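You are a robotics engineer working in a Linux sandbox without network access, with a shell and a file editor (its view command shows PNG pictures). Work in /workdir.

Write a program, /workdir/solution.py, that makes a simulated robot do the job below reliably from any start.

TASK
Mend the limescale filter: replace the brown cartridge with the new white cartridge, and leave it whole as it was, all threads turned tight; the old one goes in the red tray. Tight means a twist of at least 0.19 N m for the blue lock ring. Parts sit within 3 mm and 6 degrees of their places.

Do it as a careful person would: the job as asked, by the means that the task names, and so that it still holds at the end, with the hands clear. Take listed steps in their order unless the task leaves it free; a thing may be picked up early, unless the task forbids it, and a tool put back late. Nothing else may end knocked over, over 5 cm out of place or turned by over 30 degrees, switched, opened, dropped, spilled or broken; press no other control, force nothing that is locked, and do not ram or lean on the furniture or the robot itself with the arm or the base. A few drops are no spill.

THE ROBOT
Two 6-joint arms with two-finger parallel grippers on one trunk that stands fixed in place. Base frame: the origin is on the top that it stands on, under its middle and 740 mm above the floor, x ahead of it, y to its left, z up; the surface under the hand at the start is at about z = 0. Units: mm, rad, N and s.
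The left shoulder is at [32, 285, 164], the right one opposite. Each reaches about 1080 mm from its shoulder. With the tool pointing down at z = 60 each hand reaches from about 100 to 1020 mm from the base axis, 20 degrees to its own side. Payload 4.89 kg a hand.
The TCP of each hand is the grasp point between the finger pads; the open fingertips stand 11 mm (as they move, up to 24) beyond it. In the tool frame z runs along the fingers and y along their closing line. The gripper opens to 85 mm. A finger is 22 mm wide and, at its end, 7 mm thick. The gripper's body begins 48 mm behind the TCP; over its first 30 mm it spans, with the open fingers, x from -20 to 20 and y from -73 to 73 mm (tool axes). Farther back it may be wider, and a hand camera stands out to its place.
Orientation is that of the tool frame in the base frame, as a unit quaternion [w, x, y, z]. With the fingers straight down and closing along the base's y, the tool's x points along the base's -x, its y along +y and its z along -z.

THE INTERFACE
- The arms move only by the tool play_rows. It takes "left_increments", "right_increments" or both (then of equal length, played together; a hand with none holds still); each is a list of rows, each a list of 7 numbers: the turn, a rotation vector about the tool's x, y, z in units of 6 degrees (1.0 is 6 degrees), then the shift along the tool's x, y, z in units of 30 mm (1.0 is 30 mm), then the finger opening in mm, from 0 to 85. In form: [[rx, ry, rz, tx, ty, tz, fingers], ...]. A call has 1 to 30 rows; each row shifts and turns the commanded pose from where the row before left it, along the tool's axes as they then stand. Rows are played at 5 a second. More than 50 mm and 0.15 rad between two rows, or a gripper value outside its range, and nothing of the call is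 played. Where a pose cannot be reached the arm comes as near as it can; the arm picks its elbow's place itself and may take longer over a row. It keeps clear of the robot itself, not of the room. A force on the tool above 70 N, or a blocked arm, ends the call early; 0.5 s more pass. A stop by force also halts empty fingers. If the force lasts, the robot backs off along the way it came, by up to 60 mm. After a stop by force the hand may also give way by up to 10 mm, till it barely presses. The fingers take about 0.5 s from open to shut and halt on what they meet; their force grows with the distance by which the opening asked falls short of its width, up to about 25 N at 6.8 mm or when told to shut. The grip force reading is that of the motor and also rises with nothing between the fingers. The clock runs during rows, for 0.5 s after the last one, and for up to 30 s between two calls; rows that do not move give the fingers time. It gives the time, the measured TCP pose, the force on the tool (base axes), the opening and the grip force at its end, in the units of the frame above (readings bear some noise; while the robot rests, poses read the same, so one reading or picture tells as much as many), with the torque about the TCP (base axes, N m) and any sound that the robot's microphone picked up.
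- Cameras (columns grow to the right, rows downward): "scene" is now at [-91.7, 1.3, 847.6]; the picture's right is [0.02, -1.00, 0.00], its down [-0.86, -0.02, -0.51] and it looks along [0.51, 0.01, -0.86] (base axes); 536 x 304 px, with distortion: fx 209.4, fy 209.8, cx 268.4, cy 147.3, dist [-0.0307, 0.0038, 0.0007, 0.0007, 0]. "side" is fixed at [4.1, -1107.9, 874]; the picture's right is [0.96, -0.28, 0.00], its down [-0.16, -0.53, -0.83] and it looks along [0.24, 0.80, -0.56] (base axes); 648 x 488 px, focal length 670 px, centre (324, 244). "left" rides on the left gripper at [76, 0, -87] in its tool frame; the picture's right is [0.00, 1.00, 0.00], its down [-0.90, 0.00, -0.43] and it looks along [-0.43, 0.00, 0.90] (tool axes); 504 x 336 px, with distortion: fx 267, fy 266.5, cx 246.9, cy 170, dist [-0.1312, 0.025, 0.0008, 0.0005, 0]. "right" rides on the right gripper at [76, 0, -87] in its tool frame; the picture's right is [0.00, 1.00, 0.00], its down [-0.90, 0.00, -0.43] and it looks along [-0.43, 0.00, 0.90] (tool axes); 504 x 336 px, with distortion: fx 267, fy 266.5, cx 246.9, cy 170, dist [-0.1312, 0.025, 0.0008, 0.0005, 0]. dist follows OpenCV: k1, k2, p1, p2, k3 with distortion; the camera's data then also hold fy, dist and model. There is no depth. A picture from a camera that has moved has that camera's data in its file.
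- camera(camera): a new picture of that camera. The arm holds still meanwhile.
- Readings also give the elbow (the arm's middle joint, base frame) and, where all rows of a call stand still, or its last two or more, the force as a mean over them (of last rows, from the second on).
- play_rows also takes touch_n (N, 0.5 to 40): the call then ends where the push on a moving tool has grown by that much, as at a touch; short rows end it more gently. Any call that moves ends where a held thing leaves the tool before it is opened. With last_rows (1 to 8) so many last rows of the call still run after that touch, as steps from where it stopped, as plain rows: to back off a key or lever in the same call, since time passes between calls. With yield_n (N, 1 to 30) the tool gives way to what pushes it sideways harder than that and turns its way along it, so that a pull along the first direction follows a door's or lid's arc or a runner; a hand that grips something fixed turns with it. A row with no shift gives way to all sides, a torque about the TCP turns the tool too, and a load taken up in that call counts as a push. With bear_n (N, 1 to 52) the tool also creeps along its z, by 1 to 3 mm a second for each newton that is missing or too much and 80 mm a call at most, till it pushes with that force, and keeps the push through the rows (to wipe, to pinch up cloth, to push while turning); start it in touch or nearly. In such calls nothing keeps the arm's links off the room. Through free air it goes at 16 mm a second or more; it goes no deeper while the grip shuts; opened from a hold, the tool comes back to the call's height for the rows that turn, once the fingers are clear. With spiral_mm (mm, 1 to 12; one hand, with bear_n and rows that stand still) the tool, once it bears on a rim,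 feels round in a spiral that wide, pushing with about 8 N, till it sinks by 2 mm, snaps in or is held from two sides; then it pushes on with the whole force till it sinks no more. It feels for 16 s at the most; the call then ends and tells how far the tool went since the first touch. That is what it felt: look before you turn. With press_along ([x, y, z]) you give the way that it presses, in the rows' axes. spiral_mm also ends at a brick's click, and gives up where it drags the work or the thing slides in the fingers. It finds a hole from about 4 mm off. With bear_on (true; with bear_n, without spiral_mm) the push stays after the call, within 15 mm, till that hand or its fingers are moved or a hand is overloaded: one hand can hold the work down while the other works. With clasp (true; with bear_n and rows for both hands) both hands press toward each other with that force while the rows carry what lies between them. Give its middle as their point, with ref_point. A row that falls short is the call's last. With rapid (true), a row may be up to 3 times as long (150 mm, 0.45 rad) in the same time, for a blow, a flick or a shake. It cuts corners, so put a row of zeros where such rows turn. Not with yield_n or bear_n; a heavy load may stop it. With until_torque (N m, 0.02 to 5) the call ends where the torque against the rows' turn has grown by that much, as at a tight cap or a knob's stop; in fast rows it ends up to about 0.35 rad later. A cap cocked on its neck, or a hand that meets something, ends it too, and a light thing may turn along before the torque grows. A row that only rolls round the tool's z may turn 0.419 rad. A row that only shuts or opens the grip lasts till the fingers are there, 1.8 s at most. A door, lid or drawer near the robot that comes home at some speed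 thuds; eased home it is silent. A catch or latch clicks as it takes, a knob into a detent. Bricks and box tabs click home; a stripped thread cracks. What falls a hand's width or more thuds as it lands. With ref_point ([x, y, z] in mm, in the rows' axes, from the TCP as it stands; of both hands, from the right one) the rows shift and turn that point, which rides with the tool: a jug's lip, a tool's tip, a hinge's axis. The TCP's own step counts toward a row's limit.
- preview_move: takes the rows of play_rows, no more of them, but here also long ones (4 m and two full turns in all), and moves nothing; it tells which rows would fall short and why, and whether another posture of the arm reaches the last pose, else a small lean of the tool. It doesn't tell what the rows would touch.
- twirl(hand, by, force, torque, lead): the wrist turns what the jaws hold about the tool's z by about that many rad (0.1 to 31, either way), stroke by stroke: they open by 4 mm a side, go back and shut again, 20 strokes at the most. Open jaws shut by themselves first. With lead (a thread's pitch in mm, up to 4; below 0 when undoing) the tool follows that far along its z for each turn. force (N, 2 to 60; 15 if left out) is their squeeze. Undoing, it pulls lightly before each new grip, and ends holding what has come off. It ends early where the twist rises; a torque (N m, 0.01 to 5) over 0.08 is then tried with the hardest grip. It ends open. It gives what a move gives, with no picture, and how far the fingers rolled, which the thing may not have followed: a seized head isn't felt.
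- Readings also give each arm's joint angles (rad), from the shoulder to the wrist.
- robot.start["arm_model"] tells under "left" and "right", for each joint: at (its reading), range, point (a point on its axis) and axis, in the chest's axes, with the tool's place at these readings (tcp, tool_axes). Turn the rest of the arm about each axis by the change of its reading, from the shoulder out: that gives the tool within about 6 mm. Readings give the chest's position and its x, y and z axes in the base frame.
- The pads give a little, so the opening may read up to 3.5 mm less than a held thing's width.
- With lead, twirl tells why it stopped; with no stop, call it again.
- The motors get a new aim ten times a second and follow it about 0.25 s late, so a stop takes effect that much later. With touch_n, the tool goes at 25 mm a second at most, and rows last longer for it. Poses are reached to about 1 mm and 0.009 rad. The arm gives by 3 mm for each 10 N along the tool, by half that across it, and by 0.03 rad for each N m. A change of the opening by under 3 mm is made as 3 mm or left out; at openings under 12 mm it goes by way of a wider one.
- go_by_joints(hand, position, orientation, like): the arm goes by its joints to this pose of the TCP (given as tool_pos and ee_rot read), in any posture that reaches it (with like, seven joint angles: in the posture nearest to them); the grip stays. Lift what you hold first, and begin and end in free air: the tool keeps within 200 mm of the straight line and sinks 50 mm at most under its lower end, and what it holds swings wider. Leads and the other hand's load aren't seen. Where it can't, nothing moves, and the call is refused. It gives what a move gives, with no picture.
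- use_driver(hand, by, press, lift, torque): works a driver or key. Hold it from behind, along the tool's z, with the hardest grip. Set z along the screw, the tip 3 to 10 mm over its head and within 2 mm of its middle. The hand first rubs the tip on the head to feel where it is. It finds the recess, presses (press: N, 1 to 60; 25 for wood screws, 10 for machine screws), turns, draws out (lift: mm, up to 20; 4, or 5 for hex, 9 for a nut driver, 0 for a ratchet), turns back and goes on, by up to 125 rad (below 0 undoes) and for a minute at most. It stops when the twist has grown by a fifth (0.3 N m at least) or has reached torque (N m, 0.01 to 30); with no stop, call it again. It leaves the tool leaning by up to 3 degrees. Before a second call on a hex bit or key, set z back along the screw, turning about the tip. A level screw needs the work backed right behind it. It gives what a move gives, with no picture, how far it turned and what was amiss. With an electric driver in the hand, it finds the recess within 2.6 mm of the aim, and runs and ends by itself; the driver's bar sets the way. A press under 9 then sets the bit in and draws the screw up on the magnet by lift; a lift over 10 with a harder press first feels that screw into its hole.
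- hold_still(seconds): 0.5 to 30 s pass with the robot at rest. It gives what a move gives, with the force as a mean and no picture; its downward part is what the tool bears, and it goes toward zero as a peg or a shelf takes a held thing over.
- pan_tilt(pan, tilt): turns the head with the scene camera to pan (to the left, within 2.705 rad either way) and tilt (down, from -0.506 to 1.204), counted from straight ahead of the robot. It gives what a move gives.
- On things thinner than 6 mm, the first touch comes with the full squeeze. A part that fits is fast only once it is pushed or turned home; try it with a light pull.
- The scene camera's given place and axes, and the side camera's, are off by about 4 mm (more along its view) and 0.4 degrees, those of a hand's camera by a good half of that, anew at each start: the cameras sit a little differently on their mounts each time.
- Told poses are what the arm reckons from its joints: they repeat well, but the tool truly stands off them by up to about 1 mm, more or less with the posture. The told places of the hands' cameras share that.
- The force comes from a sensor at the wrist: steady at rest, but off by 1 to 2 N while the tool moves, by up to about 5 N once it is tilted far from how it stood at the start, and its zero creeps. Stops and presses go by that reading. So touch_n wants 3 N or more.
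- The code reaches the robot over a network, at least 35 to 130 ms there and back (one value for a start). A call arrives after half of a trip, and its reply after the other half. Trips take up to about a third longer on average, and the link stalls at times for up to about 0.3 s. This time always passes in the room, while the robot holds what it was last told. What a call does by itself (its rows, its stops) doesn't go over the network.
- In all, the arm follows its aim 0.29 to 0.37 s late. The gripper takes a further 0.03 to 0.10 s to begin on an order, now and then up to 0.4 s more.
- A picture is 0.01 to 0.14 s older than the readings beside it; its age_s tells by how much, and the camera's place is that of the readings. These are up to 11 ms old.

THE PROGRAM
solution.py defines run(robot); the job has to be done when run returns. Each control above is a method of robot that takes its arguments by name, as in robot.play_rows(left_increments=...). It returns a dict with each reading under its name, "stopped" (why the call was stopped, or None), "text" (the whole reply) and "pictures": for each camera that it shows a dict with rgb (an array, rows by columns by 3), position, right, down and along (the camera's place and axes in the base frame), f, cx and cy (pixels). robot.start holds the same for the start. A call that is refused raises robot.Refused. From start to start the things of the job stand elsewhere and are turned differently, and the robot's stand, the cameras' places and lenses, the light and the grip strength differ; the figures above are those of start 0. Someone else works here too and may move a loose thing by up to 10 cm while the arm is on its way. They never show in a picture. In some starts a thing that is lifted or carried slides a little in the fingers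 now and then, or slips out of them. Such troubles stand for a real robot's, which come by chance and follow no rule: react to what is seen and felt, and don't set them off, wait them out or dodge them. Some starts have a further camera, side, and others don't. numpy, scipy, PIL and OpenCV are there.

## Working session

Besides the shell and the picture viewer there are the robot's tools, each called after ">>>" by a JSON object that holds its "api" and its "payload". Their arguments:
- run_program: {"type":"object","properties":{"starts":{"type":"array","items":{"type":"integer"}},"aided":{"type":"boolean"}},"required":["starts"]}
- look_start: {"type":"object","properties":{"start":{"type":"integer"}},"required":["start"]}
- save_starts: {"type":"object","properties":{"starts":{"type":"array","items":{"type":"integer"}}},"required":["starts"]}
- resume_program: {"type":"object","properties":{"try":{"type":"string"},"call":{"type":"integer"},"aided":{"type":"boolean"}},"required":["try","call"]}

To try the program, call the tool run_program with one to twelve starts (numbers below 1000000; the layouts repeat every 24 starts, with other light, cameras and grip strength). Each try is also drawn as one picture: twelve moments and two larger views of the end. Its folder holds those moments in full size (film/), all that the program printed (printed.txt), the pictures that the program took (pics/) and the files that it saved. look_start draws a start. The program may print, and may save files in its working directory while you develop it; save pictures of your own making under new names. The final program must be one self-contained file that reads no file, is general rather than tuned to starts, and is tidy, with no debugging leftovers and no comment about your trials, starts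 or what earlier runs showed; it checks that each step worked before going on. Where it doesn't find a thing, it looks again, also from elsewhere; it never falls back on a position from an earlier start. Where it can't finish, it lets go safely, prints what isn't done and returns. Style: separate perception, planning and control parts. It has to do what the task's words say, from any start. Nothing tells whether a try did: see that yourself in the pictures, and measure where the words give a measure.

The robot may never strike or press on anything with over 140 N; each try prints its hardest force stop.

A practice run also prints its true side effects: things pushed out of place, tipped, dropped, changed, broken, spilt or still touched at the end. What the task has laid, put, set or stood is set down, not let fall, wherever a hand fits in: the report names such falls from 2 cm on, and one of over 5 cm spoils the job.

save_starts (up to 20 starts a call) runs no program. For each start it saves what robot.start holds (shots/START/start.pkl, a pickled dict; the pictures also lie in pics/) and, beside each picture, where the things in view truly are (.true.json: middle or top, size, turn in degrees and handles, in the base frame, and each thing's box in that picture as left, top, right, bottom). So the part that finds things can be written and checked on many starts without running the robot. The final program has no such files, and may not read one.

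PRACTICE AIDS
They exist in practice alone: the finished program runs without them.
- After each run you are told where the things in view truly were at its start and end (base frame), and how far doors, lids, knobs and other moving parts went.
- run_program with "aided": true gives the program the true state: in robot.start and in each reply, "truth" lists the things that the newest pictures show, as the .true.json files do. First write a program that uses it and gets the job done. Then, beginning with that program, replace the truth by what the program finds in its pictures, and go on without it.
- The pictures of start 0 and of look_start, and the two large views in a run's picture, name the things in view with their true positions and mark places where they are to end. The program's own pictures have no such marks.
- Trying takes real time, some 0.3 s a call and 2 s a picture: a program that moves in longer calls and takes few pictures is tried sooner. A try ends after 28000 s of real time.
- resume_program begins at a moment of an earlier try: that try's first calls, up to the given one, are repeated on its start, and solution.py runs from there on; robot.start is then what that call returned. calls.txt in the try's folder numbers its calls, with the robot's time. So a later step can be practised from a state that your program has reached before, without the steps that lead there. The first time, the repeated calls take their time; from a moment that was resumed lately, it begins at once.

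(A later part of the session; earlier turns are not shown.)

>>> {"api": "run_program", "payload": {"starts": [24013,24014,24015,24016,24017,24018,24019,24020,24021,24022,24023,24024]}}

```text
start 24013: the program ran to its end; ended at 714 s after 501 calls; force stops 0; side effects: none; picture: runs/044_start24013/film.png
truly, at the start (base frame, mm): limescale filter head middle [219.0, 83.0, 29.0], turned -115.0 degrees; white cartridge middle [234.0, 242.0, 46.0], turned 162.0 degrees; clear filter dome middle [219.0, 83.0, 85.0], turned -115.0 degrees; blue lock ring middle [219.0, 83.0, 52.0], turned -115.0 degrees; brown cartridge middle [219.0, 83.0, 80.0], turned -115.0 degrees; scale scrap top [220.0, -144.0, 4.0], turned -92.0 degrees; blue pyjama top middle [499.0, 468.0, 23.0], its own corners (two of the hem, then the upper outer ends) [[410.0, 448.0, 2.0], [480.0, 389.0, 15.0], [554.0, 380.0, 11.0], [464.0, 569.0, 1.0]], the middle of its top edge [606.0, 434.0, 14.0], 24% lying open; limescale filter leaflet middle [506.0, -298.0, 133.0], turned -101.0 degrees; red tray middle [220.0, -144.0, 15.0], turned -92.0 degrees
truly, at the end (base frame, mm): limescale filter head middle [218.0, 84.0, 29.0], turned -118.0 degrees; white cartridge middle [218.0, 85.0, 80.0], turned 159.0 degrees; clear filter dome middle [219.0, 84.0, 85.0], turned -120.0 degrees; blue lock ring middle [218.0, 84.0, 52.0], turned -59.0 degrees; brown cartridge middle [219.0, -144.0, 42.0], turned -115.0 degrees; scale scrap top [220.0, -144.0, 4.0], turned -92.0 degrees; muddy handkerchief middle [-303.0, -732.0, 21.0], its own corners [[-183.0, -652.0, 21.0], [-376.0, -612.0, 21.0], [-417.0, -807.0, 21.0], [-224.0, -847.0, 21.0]], 100% lying open
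The lock ring is home, tightened with 0.75 N m.
Done.

start 24014: the program ran to its end; ended at 1000 s after 614 calls; force stops 0; side effects: none; picture: runs/044_start24014/film.png
truly, at the start (base frame, mm): limescale filter head middle [77.0, -125.0, 29.0], turned 133.0 degrees; white cartridge middle [310.0, -118.0, 14.0], turned 40.0 degrees; clear filter dome middle [77.0, -125.0, 85.0], turned 133.0 degrees; blue lock ring middle [77.0, -125.0, 52.0], turned 133.0 degrees; brown cartridge middle [77.0, -125.0, 80.0], turned 133.0 degrees; scale scrap top [-4.0, 194.0, 4.0], turned 130.0 degrees; blue pyjama top middle [296.0, -506.0, 23.0], its own corners (two of the hem, then the upper outer ends) [[345.0, -430.0, 2.0], [254.0, -438.0, 15.0], [195.0, -484.0, 11.0], [393.0, -553.0, 1.0]], the middle of its top edge [197.0, -559.0, 14.0], 24% lying open; yellow soap middle [474.0, 57.0, 11.0], turned 144.0 degrees; cartridge stand middle [397.0, -164.0, 10.0], turned 129.0 degrees
truly, at the end (base frame, mm): limescale filter head middle [79.0, -125.0, 29.0], turned 134.0 degrees; white cartridge middle [78.0, -124.0, 80.0], turned 99.0 degrees; clear filter dome middle [78.0, -125.0, 85.0], turned 134.0 degrees; blue lock ring middle [79.0, -125.0, 52.0], turned -164.0 degrees; brown cartridge middle [-3.0, 193.0, 42.0], turned 134.0 degrees; scale scrap top [-4.0, 194.0, 4.0], turned 130.0 degrees; damp guest towel middle [-265.0, 685.0, 35.0], its own corners [[-307.0, 599.0, 23.0], [-198.0, 631.0, 23.0], [-218.0, 862.0, 23.0], [-408.0, 692.0, 24.0]], 49% lying open
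The lock ring is home, tightened with 1.13 N m.
Done.

start 24015: the program ran to its end; ended at 799 s after 542 calls; force stops 0; side effects: none; picture: runs/044_start24015/film.png
truly, at the start (base frame, mm): limescale filter head middle [306.0, -38.0, 29.0], turned -82.0 degrees; white cartridge middle [228.0, 228.0, 14.0], turned 68.0 degrees; clear filter dome middle [306.0, -38.0, 85.0], turned -82.0 degrees; blue lock ring middle [306.0, -38.0, 52.0], turned -82.0 degrees; brown cartridge middle [306.0, -38.0, 80.0], turned -82.0 degrees; scale scrap top [292.0, -271.0, 4.0], turned -107.0 degrees; limescale filter leaflet middle [627.0, -422.0, 133.0], turned -87.0 degrees; blue pyjama top middle [599.0, 368.0, 23.0], its own corners (two of the hem, then the upper outer ends) [[510.0, 348.0, 2.0], [580.0, 289.0, 15.0], [654.0, 280.0, 11.0], [564.0, 469.0, 1.0]], the middle of its top edge [706.0, 334.0, 14.0], 24% lying open; cartridge stand middle [311.0, 171.0, 10.0], turned -105.0 degrees
truly, at the end (base frame, mm): limescale filter head middle [306.0, -40.0, 29.0], turned -83.0 degrees; white cartridge middle [306.0, -40.0, 80.0], turned -10.0 degrees; clear filter dome middle [305.0, -40.0, 85.0], turned -82.0 degrees; blue lock ring middle [306.0, -40.0, 52.0], turned -22.0 degrees; brown cartridge middle [292.0, -270.0, 42.0], turned -82.0 degrees; scale scrap top [292.0, -271.0, 4.0], turned -107.0 degrees; muddy handkerchief middle [-203.0, -832.0, 21.0], its own corners [[-83.0, -752.0, 21.0], [-276.0, -712.0, 21.0], [-317.0, -907.0, 21.0], [-124.0, -947.0, 21.0]], 100% lying open
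The lock ring is home, tightened with 0.50 N m.
Done.

start 24016: the program ran to its end; ended at 783 s after 558 calls; force stops 0; side effects: none; picture: runs/044_start24016/film.png
truly, at the start (base frame, mm): limescale filter head middle [175.0, 74.0, 29.0], turned -28.0 degrees; white cartridge middle [152.0, 219.0, 46.0], turned -38.0 degrees; clear filter dome middle [175.0, 74.0, 85.0], turned -28.0 degrees; blue lock ring middle [175.0, 74.0, 52.0], turned -28.0 degrees; brown cartridge middle [175.0, 74.0, 80.0], turned -28.0 degrees; scale scrap top [85.0, -231.0, 4.0], turned -79.0 degrees; limescale filter leaflet middle [419.0, -329.0, 133.0], turned -87.0 degrees; blue pyjama top middle [399.0, 418.0, 23.0], its own corners (two of the hem, then the upper outer ends) [[310.0, 398.0, 2.0], [380.0, 339.0, 15.0], [454.0, 330.0, 11.0], [364.0, 519.0, 1.0]], the middle of its top edge [506.0, 384.0, 14.0], 24% lying open
truly, at the end (base frame, mm): limescale filter head middle [177.0, 76.0, 29.0], turned -27.0 degrees; white cartridge middle [177.0, 75.0, 80.0], turned -40.0 degrees; clear filter dome middle [177.0, 75.0, 85.0], turned -27.0 degrees; blue lock ring middle [177.0, 76.0, 52.0], turned 47.0 degrees; brown cartridge middle [84.0, -232.0, 42.0], turned -27.0 degrees; scale scrap top [85.0, -231.0, 4.0], turned -79.0 degrees; muddy handkerchief middle [-403.0, -782.0, 21.0], its own corners [[-283.0, -702.0, 21.0], [-476.0, -662.0, 21.0], [-517.0, -857.0, 21.0], [-324.0, -897.0, 21.0]], 100% lying open; damp guest towel middle [-48.0, -822.0, 35.0], its own corners [[43.0, -791.0, 23.0], [-56.0, -736.0, 23.0], [-206.0, -914.0, 23.0], [49.0, -928.0, 24.0]], 49% lying open
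The lock ring is home, tightened with 0.39 N m.
Done.

start 24017: the program ran to its end; ended at 750 s after 502 calls; force stops 0; side effects: none; picture: runs/044_start24017/film.png
truly, at the start (base frame, mm): limescale filter head middle [210.0, -87.0, 29.0], turned -66.0 degrees; white cartridge middle [254.0, 242.0, 46.0], turned -1.0 degrees; clear filter dome middle [210.0, -87.0, 85.0], turned -66.0 degrees; blue lock ring middle [210.0, -87.0, 52.0], turned -66.0 degrees; brown cartridge middle [210.0, -87.0, 80.0], turned -66.0 degrees; scale scrap top [243.0, -288.0, 4.0], turned -68.0 degrees; limescale filter leaflet middle [521.0, -353.0, 133.0], turned -98.0 degrees; blue pyjama top middle [498.0, 418.0, 23.0], its own corners (two of the hem, then the upper outer ends) [[410.0, 398.0, 2.0], [480.0, 339.0, 15.0], [554.0, 330.0, 11.0], [463.0, 519.0, 1.0]], the middle of its top edge [606.0, 385.0, 14.0], 24% lying open; cartridge stand middle [259.0, 188.0, 10.0], turned -54.0 degrees; red tray middle [243.0, -288.0, 15.0], turned -68.0 degrees
truly, at the end (base frame, mm): limescale filter head middle [211.0, -80.0, 29.0], turned -67.0 degrees; white cartridge middle [211.0, -80.0, 80.0], turned -7.0 degrees; clear filter dome middle [211.0, -79.0, 85.0], turned -70.0 degrees; blue lock ring middle [211.0, -80.0, 52.0], turned -13.0 degrees; brown cartridge middle [241.0, -288.0, 42.0], turned -67.0 degrees; scale scrap top [243.0, -288.0, 4.0], turned -68.0 degrees; muddy handkerchief middle [-302.0, -782.0, 21.0], its own corners [[-183.0, -702.0, 21.0], [-376.0, -662.0, 21.0], [-417.0, -857.0, 21.0], [-224.0, -897.0, 21.0]], 100% lying open
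The lock ring is home, tightened with 0.90 N m.
Done.

start 24018: the program ran to its end; ended at 803 s after 534 calls; force stops 0; side effects: none; picture: runs/044_start24018/film.png
truly, at the start (base frame, mm): limescale filter head middle [225.0, 40.0, 29.0], turned -36.0 degrees; white cartridge middle [201.0, 232.0, 46.0], turned 60.0 degrees; clear filter dome middle [225.0, 40.0, 85.0], turned -36.0 degrees; blue lock ring middle [225.0, 40.0, 52.0], turned -36.0 degrees; brown cartridge middle [225.0, 40.0, 80.0], turned -36.0 degrees; scale scrap top [227.0, -246.0, 4.0], turned -81.0 degrees; blue pyjama top middle [449.0, 368.0, 23.0], its own corners (two of the hem, then the upper outer ends) [[360.0, 348.0, 2.0], [430.0, 289.0, 15.0], [504.0, 280.0, 11.0], [414.0, 469.0, 1.0]], the middle of its top edge [556.0, 334.0, 14.0], 24% lying open; limescale filter leaflet middle [487.0, -397.0, 133.0], turned -86.0 degrees; red tray middle [227.0, -246.0, 15.0], turned -81.0 degrees
truly, at the end (base frame, mm): limescale filter head middle [224.0, 42.0, 29.0], turned -37.0 degrees; white cartridge middle [224.0, 42.0, 80.0], turned 55.0 degrees; clear filter dome middle [224.0, 42.0, 85.0], turned -40.0 degrees; blue lock ring middle [224.0, 42.0, 52.0], turned -8.0 degrees; brown cartridge middle [226.0, -246.0, 42.0], turned -35.0 degrees; scale scrap top [227.0, -246.0, 4.0], turned -81.0 degrees; muddy handkerchief middle [-353.0, -832.0, 21.0], its own corners [[-233.0, -752.0, 21.0], [-426.0, -712.0, 21.0], [-467.0, -907.0, 21.0], [-274.0, -947.0, 21.0]], 100% lying open
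The lock ring is home, tightened with 1.12 N m.
Done.

start 24019: the program ran to its end; ended at 771 s after 537 calls; force stops 0; side effects: none; picture: runs/044_start24019/film.png
truly, at the start (base frame, mm): limescale filter head middle [297.0, -36.0, 29.0], turned -60.0 degrees; white cartridge middle [245.0, 271.0, 38.0], turned 59.0 degrees; clear filter dome middle [297.0, -36.0, 85.0], turned -60.0 degrees; blue lock ring middle [297.0, -36.0, 52.0], turned -60.0 degrees; brown cartridge middle [297.0, -36.0, 80.0], turned -60.0 degrees; scale scrap top [236.0, -306.0, 4.0], turned -109.0 degrees; limescale filter leaflet middle [479.0, -363.0, 133.0], turned -86.0 degrees; blue pyjama top middle [499.0, 418.0, 23.0], its own corners (two of the hem, then the upper outer ends) [[410.0, 398.0, 2.0], [480.0, 339.0, 15.0], [554.0, 330.0, 11.0], [464.0, 519.0, 1.0]], the middle of its top edge [606.0, 384.0, 14.0], 24% lying open; cartridge stand middle [181.0, 224.0, 10.0], turned -109.0 degrees
truly, at the end (base frame, mm): limescale filter head middle [297.0, -36.0, 29.0], turned -60.0 degrees; white cartridge middle [297.0, -35.0, 80.0], turned 59.0 degrees; clear filter dome middle [298.0, -36.0, 85.0], turned -59.0 degrees; blue lock ring middle [297.0, -36.0, 52.0], turned 3.0 degrees; brown cartridge middle [235.0, -306.0, 42.0], turned -74.0 degrees; scale scrap top [236.0, -306.0, 4.0], turned -109.0 degrees; muddy handkerchief middle [-303.0, -782.0, 21.0], its own corners [[-183.0, -702.0, 21.0], [-376.0, -662.0, 21.0], [-417.0, -857.0, 21.0], [-224.0, -897.0, 21.0]], 100% lying open
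The lock ring is home, tightened with 0.57 N m.
Done.

start 24020: the program ran to its end; ended at 952 s after 631 calls; force stops 0; side effects: none; picture: runs/044_start24020/film.png
truly, at the start (base frame, mm): limescale filter head middle [250.0, 23.0, 29.0], turned -106.0 degrees; white cartridge middle [112.0, 113.0, 14.0], turned 161.0 degrees; clear filter dome middle [250.0, 23.0, 85.0], turned -106.0 degrees; blue lock ring middle [250.0, 23.0, 52.0], turned -106.0 degrees; brown cartridge middle [250.0, 23.0, 80.0], turned -106.0 degrees; scale scrap top [229.0, -335.0, 4.0], turned -122.0 degrees; limescale filter leaflet middle [464.0, -360.0, 133.0], turned -96.0 degrees; blue pyjama top middle [449.0, 368.0, 23.0], its own corners (two of the hem, then the upper outer ends) [[360.0, 348.0, 2.0], [430.0, 289.0, 15.0], [504.0, 280.0, 11.0], [414.0, 469.0, 1.0]], the middle of its top edge [556.0, 334.0, 14.0], 24% lying open
truly, at the end (base frame, mm): limescale filter head middle [251.0, 25.0, 29.0], turned -107.0 degrees; white cartridge middle [252.0, 26.0, 80.0], turned 139.0 degrees; clear filter dome middle [252.0, 25.0, 85.0], turned -106.0 degrees; blue lock ring middle [251.0, 25.0, 52.0], turned -48.0 degrees; brown cartridge middle [227.0, -335.0, 42.0], turned -106.0 degrees; scale scrap top [229.0, -335.0, 4.0], turned -122.0 degrees; muddy handkerchief middle [-353.0, -832.0, 21.0], its own corners [[-233.0, -752.0, 21.0], [-426.0, -712.0, 21.0], [-467.0, -907.0, 21.0], [-274.0, -947.0, 21.0]], 100% lying open
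Note: the white cartridge slipped out of the fingers; fetching it.
The lock ring is home, tightened with 0.36 N m.
Done.

start 24021: the program ran to its end; ended at 753 s after 496 calls; force stops 0; side effects: none; picture: runs/044_start24021/film.png
truly, at the start (base frame, mm): limescale filter head middle [169.0, 20.0, 29.0], turned -118.0 degrees; white cartridge middle [292.0, 182.0, 14.0], turned -93.0 degrees; clear filter dome middle [169.0, 20.0, 85.0], turned -118.0 degrees; blue lock ring middle [169.0, 20.0, 52.0], turned -118.0 degrees; brown cartridge middle [169.0, 20.0, 80.0], turned -118.0 degrees; scale scrap top [259.0, -285.0, 4.0], turned -107.0 degrees; limescale filter leaflet middle [504.0, -359.0, 133.0], turned -94.0 degrees; blue pyjama top middle [499.0, 368.0, 23.0], its own corners (two of the hem, then the upper outer ends) [[410.0, 348.0, 2.0], [480.0, 289.0, 15.0], [554.0, 280.0, 11.0], [463.0, 469.0, 1.0]], the middle of its top edge [606.0, 335.0, 14.0], 24% lying open
truly, at the end (base frame, mm): limescale filter head middle [170.0, 20.0, 29.0], turned -119.0 degrees; white cartridge middle [171.0, 21.0, 80.0], turned -66.0 degrees; clear filter dome middle [171.0, 20.0, 85.0], turned -120.0 degrees; blue lock ring middle [170.0, 20.0, 52.0], turned -52.0 degrees; brown cartridge middle [259.0, -285.0, 42.0], turned -118.0 degrees; scale scrap top [259.0, -285.0, 4.0], turned -107.0 degrees; muddy handkerchief middle [-302.0, -832.0, 21.0], its own corners [[-183.0, -752.0, 21.0], [-376.0, -712.0, 21.0], [-417.0, -907.0, 21.0], [-224.0, -947.0, 21.0]], 100% lying open
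The lock ring is home, tightened with 0.80 N m.
Done.

start 24022: the program ran to its end; ended at 780 s after 512 calls; force stops 0; side effects: none; picture: runs/044_start24022/film.png
truly, at the start (base frame, mm): limescale filter head middle [212.0, 85.0, 29.0], turned -134.0 degrees; white cartridge middle [196.0, 276.0, 46.0], turned -175.0 degrees; clear filter dome middle [212.0, 85.0, 85.0], turned -134.0 degrees; blue lock ring middle [212.0, 85.0, 52.0], turned -134.0 degrees; brown cartridge middle [212.0, 85.0, 80.0], turned -134.0 degrees; scale scrap top [251.0, -166.0, 4.0], turned -94.0 degrees; blue pyjama top middle [499.0, 468.0, 23.0], its own corners (two of the hem, then the upper outer ends) [[410.0, 448.0, 2.0], [480.0, 389.0, 15.0], [554.0, 380.0, 11.0], [464.0, 569.0, 1.0]], the middle of its top edge [606.0, 434.0, 14.0], 24% lying open; limescale filter leaflet middle [527.0, -317.0, 133.0], turned -84.0 degrees; red tray middle [251.0, -166.0, 15.0], turned -94.0 degrees
truly, at the end (base frame, mm): limescale filter head middle [213.0, 83.0, 29.0], turned -137.0 degrees; white cartridge middle [213.0, 83.0, 80.0], turned -178.0 degrees; clear filter dome middle [213.0, 82.0, 85.0], turned -138.0 degrees; blue lock ring middle [213.0, 83.0, 52.0], turned -76.0 degrees; brown cartridge middle [251.0, -167.0, 42.0], turned -135.0 degrees; scale scrap top [251.0, -166.0, 4.0], turned -94.0 degrees; muddy handkerchief middle [-303.0, -732.0, 21.0], its own corners [[-183.0, -652.0, 21.0], [-376.0, -612.0, 21.0], [-417.0, -807.0, 21.0], [-224.0, -847.0, 21.0]], 100% lying open
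The lock ring is home, tightened with 1.14 N m.
Done.

start 24023: the program ran to its end; ended at 726 s after 467 calls; force stops 0; side effects: none; picture: runs/044_start24023/film.png
truly, at the start (base frame, mm): limescale filter head middle [238.0, 82.0, 29.0], turned -135.0 degrees; white cartridge middle [225.0, 283.0, 46.0], turned 33.0 degrees; clear filter dome middle [238.0, 82.0, 85.0], turned -135.0 degrees; blue lock ring middle [238.0, 82.0, 52.0], turned -135.0 degrees; brown cartridge middle [238.0, 82.0, 80.0], turned -135.0 degrees; scale scrap top [234.0, -244.0, 4.0], turned -108.0 degrees; blue pyjama top middle [499.0, 418.0, 23.0], its own corners (two of the hem, then the upper outer ends) [[410.0, 398.0, 2.0], [480.0, 339.0, 15.0], [554.0, 330.0, 11.0], [464.0, 519.0, 1.0]], the middle of its top edge [606.0, 384.0, 14.0], 24% lying open; limescale filter leaflet middle [494.0, -339.0, 133.0], turned -96.0 degrees
truly, at the end (base frame, mm): limescale filter head middle [237.0, 82.0, 29.0], turned -138.0 degrees; white cartridge middle [236.0, 81.0, 80.0], turned 31.0 degrees; clear filter dome middle [237.0, 81.0, 85.0], turned -137.0 degrees; blue lock ring middle [237.0, 82.0, 52.0], turned -79.0 degrees; brown cartridge middle [235.0, -244.0, 42.0], turned -136.0 degrees; scale scrap top [234.0, -244.0, 4.0], turned -108.0 degrees; muddy handkerchief middle [-303.0, -782.0, 21.0], its own corners [[-183.0, -702.0, 21.0], [-376.0, -662.0, 21.0], [-417.0, -857.0, 21.0], [-224.0, -897.0, 21.0]], 100% lying open
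The lock ring is home, tightened with 0.49 N m.
Done.

start 24024: the program ran to its end; ended at 832 s after 585 calls; force stops 0; side effects: none; picture: runs/044_start24024/film.png
truly, at the start (base frame, mm): limescale filter head middle [227.0, -33.0, 29.0], turned -127.0 degrees; white cartridge middle [229.0, 181.0, 46.0], turned -122.0 degrees; clear filter dome middle [227.0, -33.0, 85.0], turned -127.0 degrees; blue lock ring middle [227.0, -33.0, 52.0], turned -127.0 degrees; brown cartridge middle [227.0, -33.0, 80.0], turned -127.0 degrees; scale scrap top [277.0, -233.0, 4.0], turned -75.0 degrees; limescale filter leaflet middle [548.0, -286.0, 133.0], turned -76.0 degrees; blue pyjama top middle [549.0, 418.0, 23.0], its own corners (two of the hem, then the upper outer ends) [[460.0, 398.0, 2.0], [530.0, 339.0, 15.0], [604.0, 330.0, 11.0], [514.0, 519.0, 1.0]], the middle of its top edge [656.0, 384.0, 14.0], 24% lying open; cartridge stand middle [276.0, 214.0, 10.0], turned -93.0 degrees
truly, at the end (base frame, mm): limescale filter head middle [228.0, -34.0, 29.0], turned -127.0 degrees; white cartridge middle [228.0, -34.0, 80.0], turned -122.0 degrees; clear filter dome middle [228.0, -34.0, 85.0], turned -128.0 degrees; blue lock ring middle [228.0, -34.0, 52.0], turned -116.0 degrees; brown cartridge middle [277.0, -233.0, 42.0], turned -127.0 degrees; scale scrap top [277.0, -233.0, 4.0], turned -75.0 degrees; muddy handkerchief middle [-253.0, -782.0, 21.0], its own corners [[-133.0, -702.0, 21.0], [-326.0, -662.0, 21.0], [-367.0, -857.0, 21.0], [-174.0, -897.0, 21.0]], 100% lying open
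The lock ring is home, tightened with 0.40 N m.
Done.
```

View /workdir/runs/044_start24020/film.png

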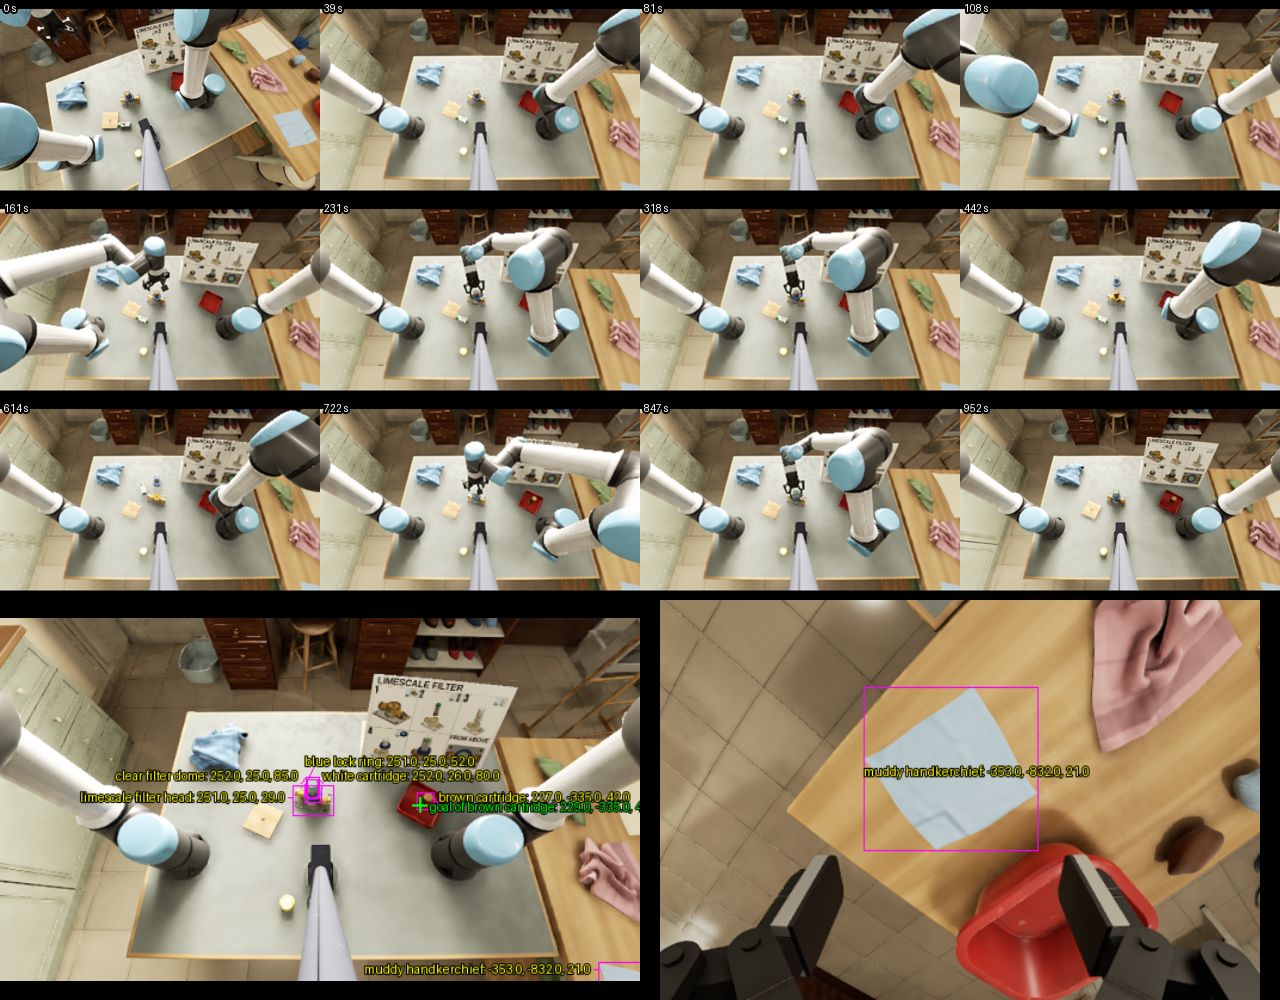

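View /workdir/runs/044_start24017/film.png

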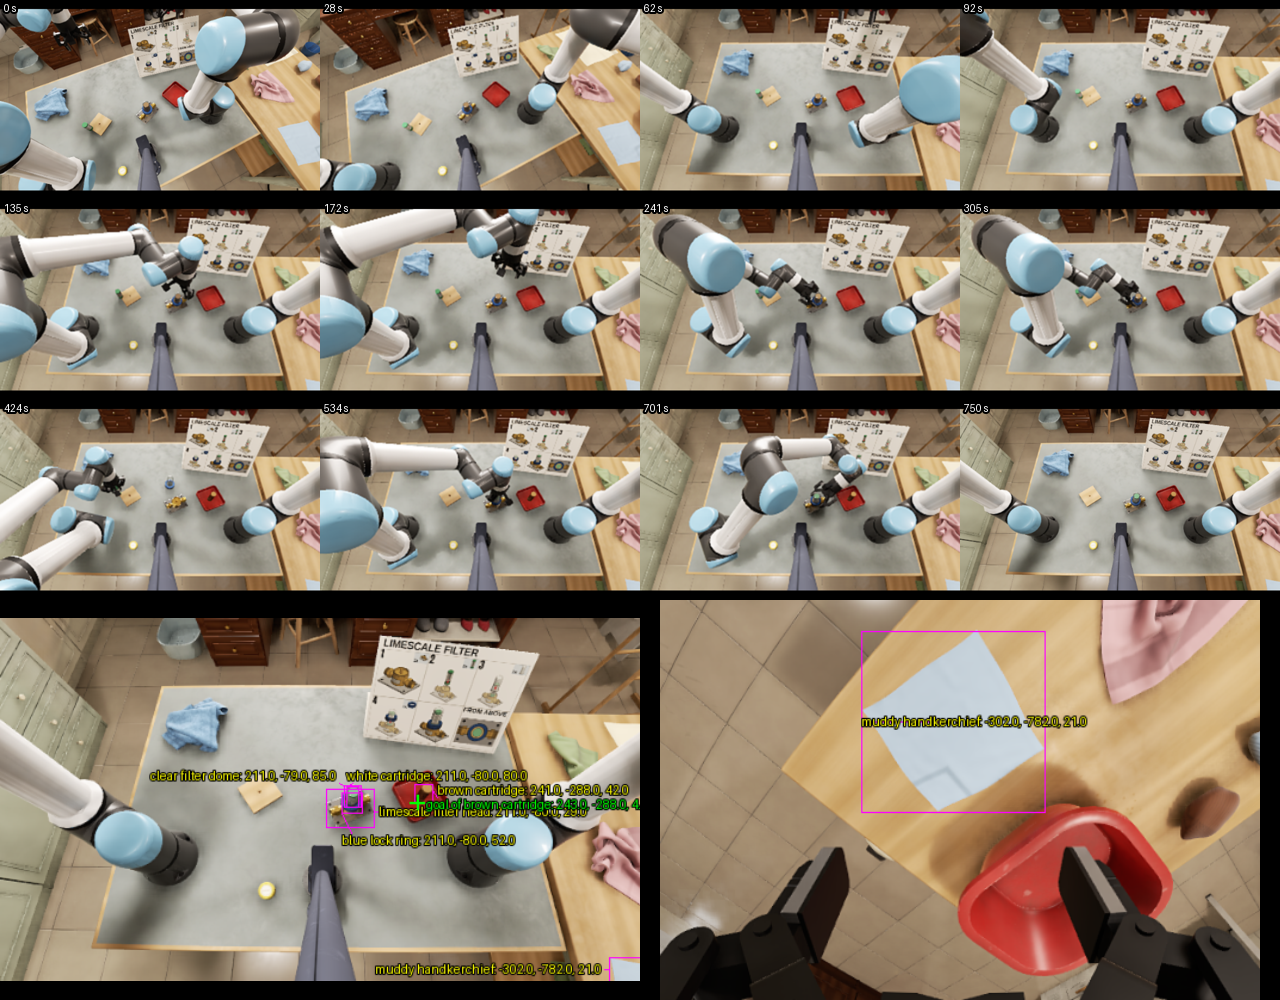

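```bash
cd /workdir; cmp dev/solution_v036.py solution.py && echo same; python3 dev/lint.py 2>&1 | tail; grep -nE "open\(|imwrite|pickle|\.save\(|truth|np\.load|TODO|DEBUG|#D" solution.py | head; grep -nE "^(import|from) " solution.py; grep -niE "start [0-9]|earlier run|trial|practice" solution.py | head; sed -n 1,40p solution.py
```

```text
same
undefined set()
unused []
attrs {'append'}
long []
9:import itertools
10:import math
11:from collections import namedtuple
12:from functools import cached_property
14:import cv2
15:import numpy as np
16:from scipy import ndimage
17:from scipy.optimize import least_squares
18:from scipy.sparse.csgraph import connected_components
19:from scipy.spatial import cKDTree
20:from scipy.spatial.transform import Rotation
406:        def misses(trial):
407:            new_foot, new_axis = layout(trial)
412:        def residuals(trial):
413:            edges = np.concatenate(misses(trial))
414:            return np.concatenate([edges / (1 + (edges / (0.35 * reach)) ** 2) ** 0.4, (trial - guess) / spread])
"""Replace the cartridge of a limescale filter with a two-armed robot.

The lock ring sits too far down the dome for a grip from above, so it is turned by a slanted hand
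that circles the filter's axis while pressing the loose head onto the table. Dome and ring are then
set aside together, the cartridges are swapped, and the filter is closed and tightened again.

Parts: shared geometry, perception, planning, control, and the job. Units: mm, degrees, N, N m.
"""
import itertools
import math
from collections import namedtuple
from functools import cached_property

import cv2
import numpy as np
from scipy import ndimage
from scipy.optimize import least_squares
from scipy.sparse.csgraph import connected_components
from scipy.spatial import cKDTree
from scipy.spatial.transform import Rotation

# ======================================================================================
# Shared geometry
# ======================================================================================

UP = np.array([0.0, 0.0, 1.0])
SIDES = ("right", "left")

# A pose of the tool whose closing line is level. At tilt 0 the fingers point down; a positive tilt
# leans the wrist toward the bearing `yaw`, with the hand camera on the upper side.
Pose = namedtuple("Pose", "p yaw tilt")

# How a round part sits in the fingers: the tool's tilt that stands it upright, and then the TCP's
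# height over its foot and the distance of its axis ahead of the TCP, toward the camera's side.
# `roll` turns all that about the tool's z: it is 90 for a part that is held by its two ends.
Hold = namedtuple("Hold", "ahead grip tilt roll", defaults=(0.0,))


class Trouble(Exception):
    """A step could not be done."""
```

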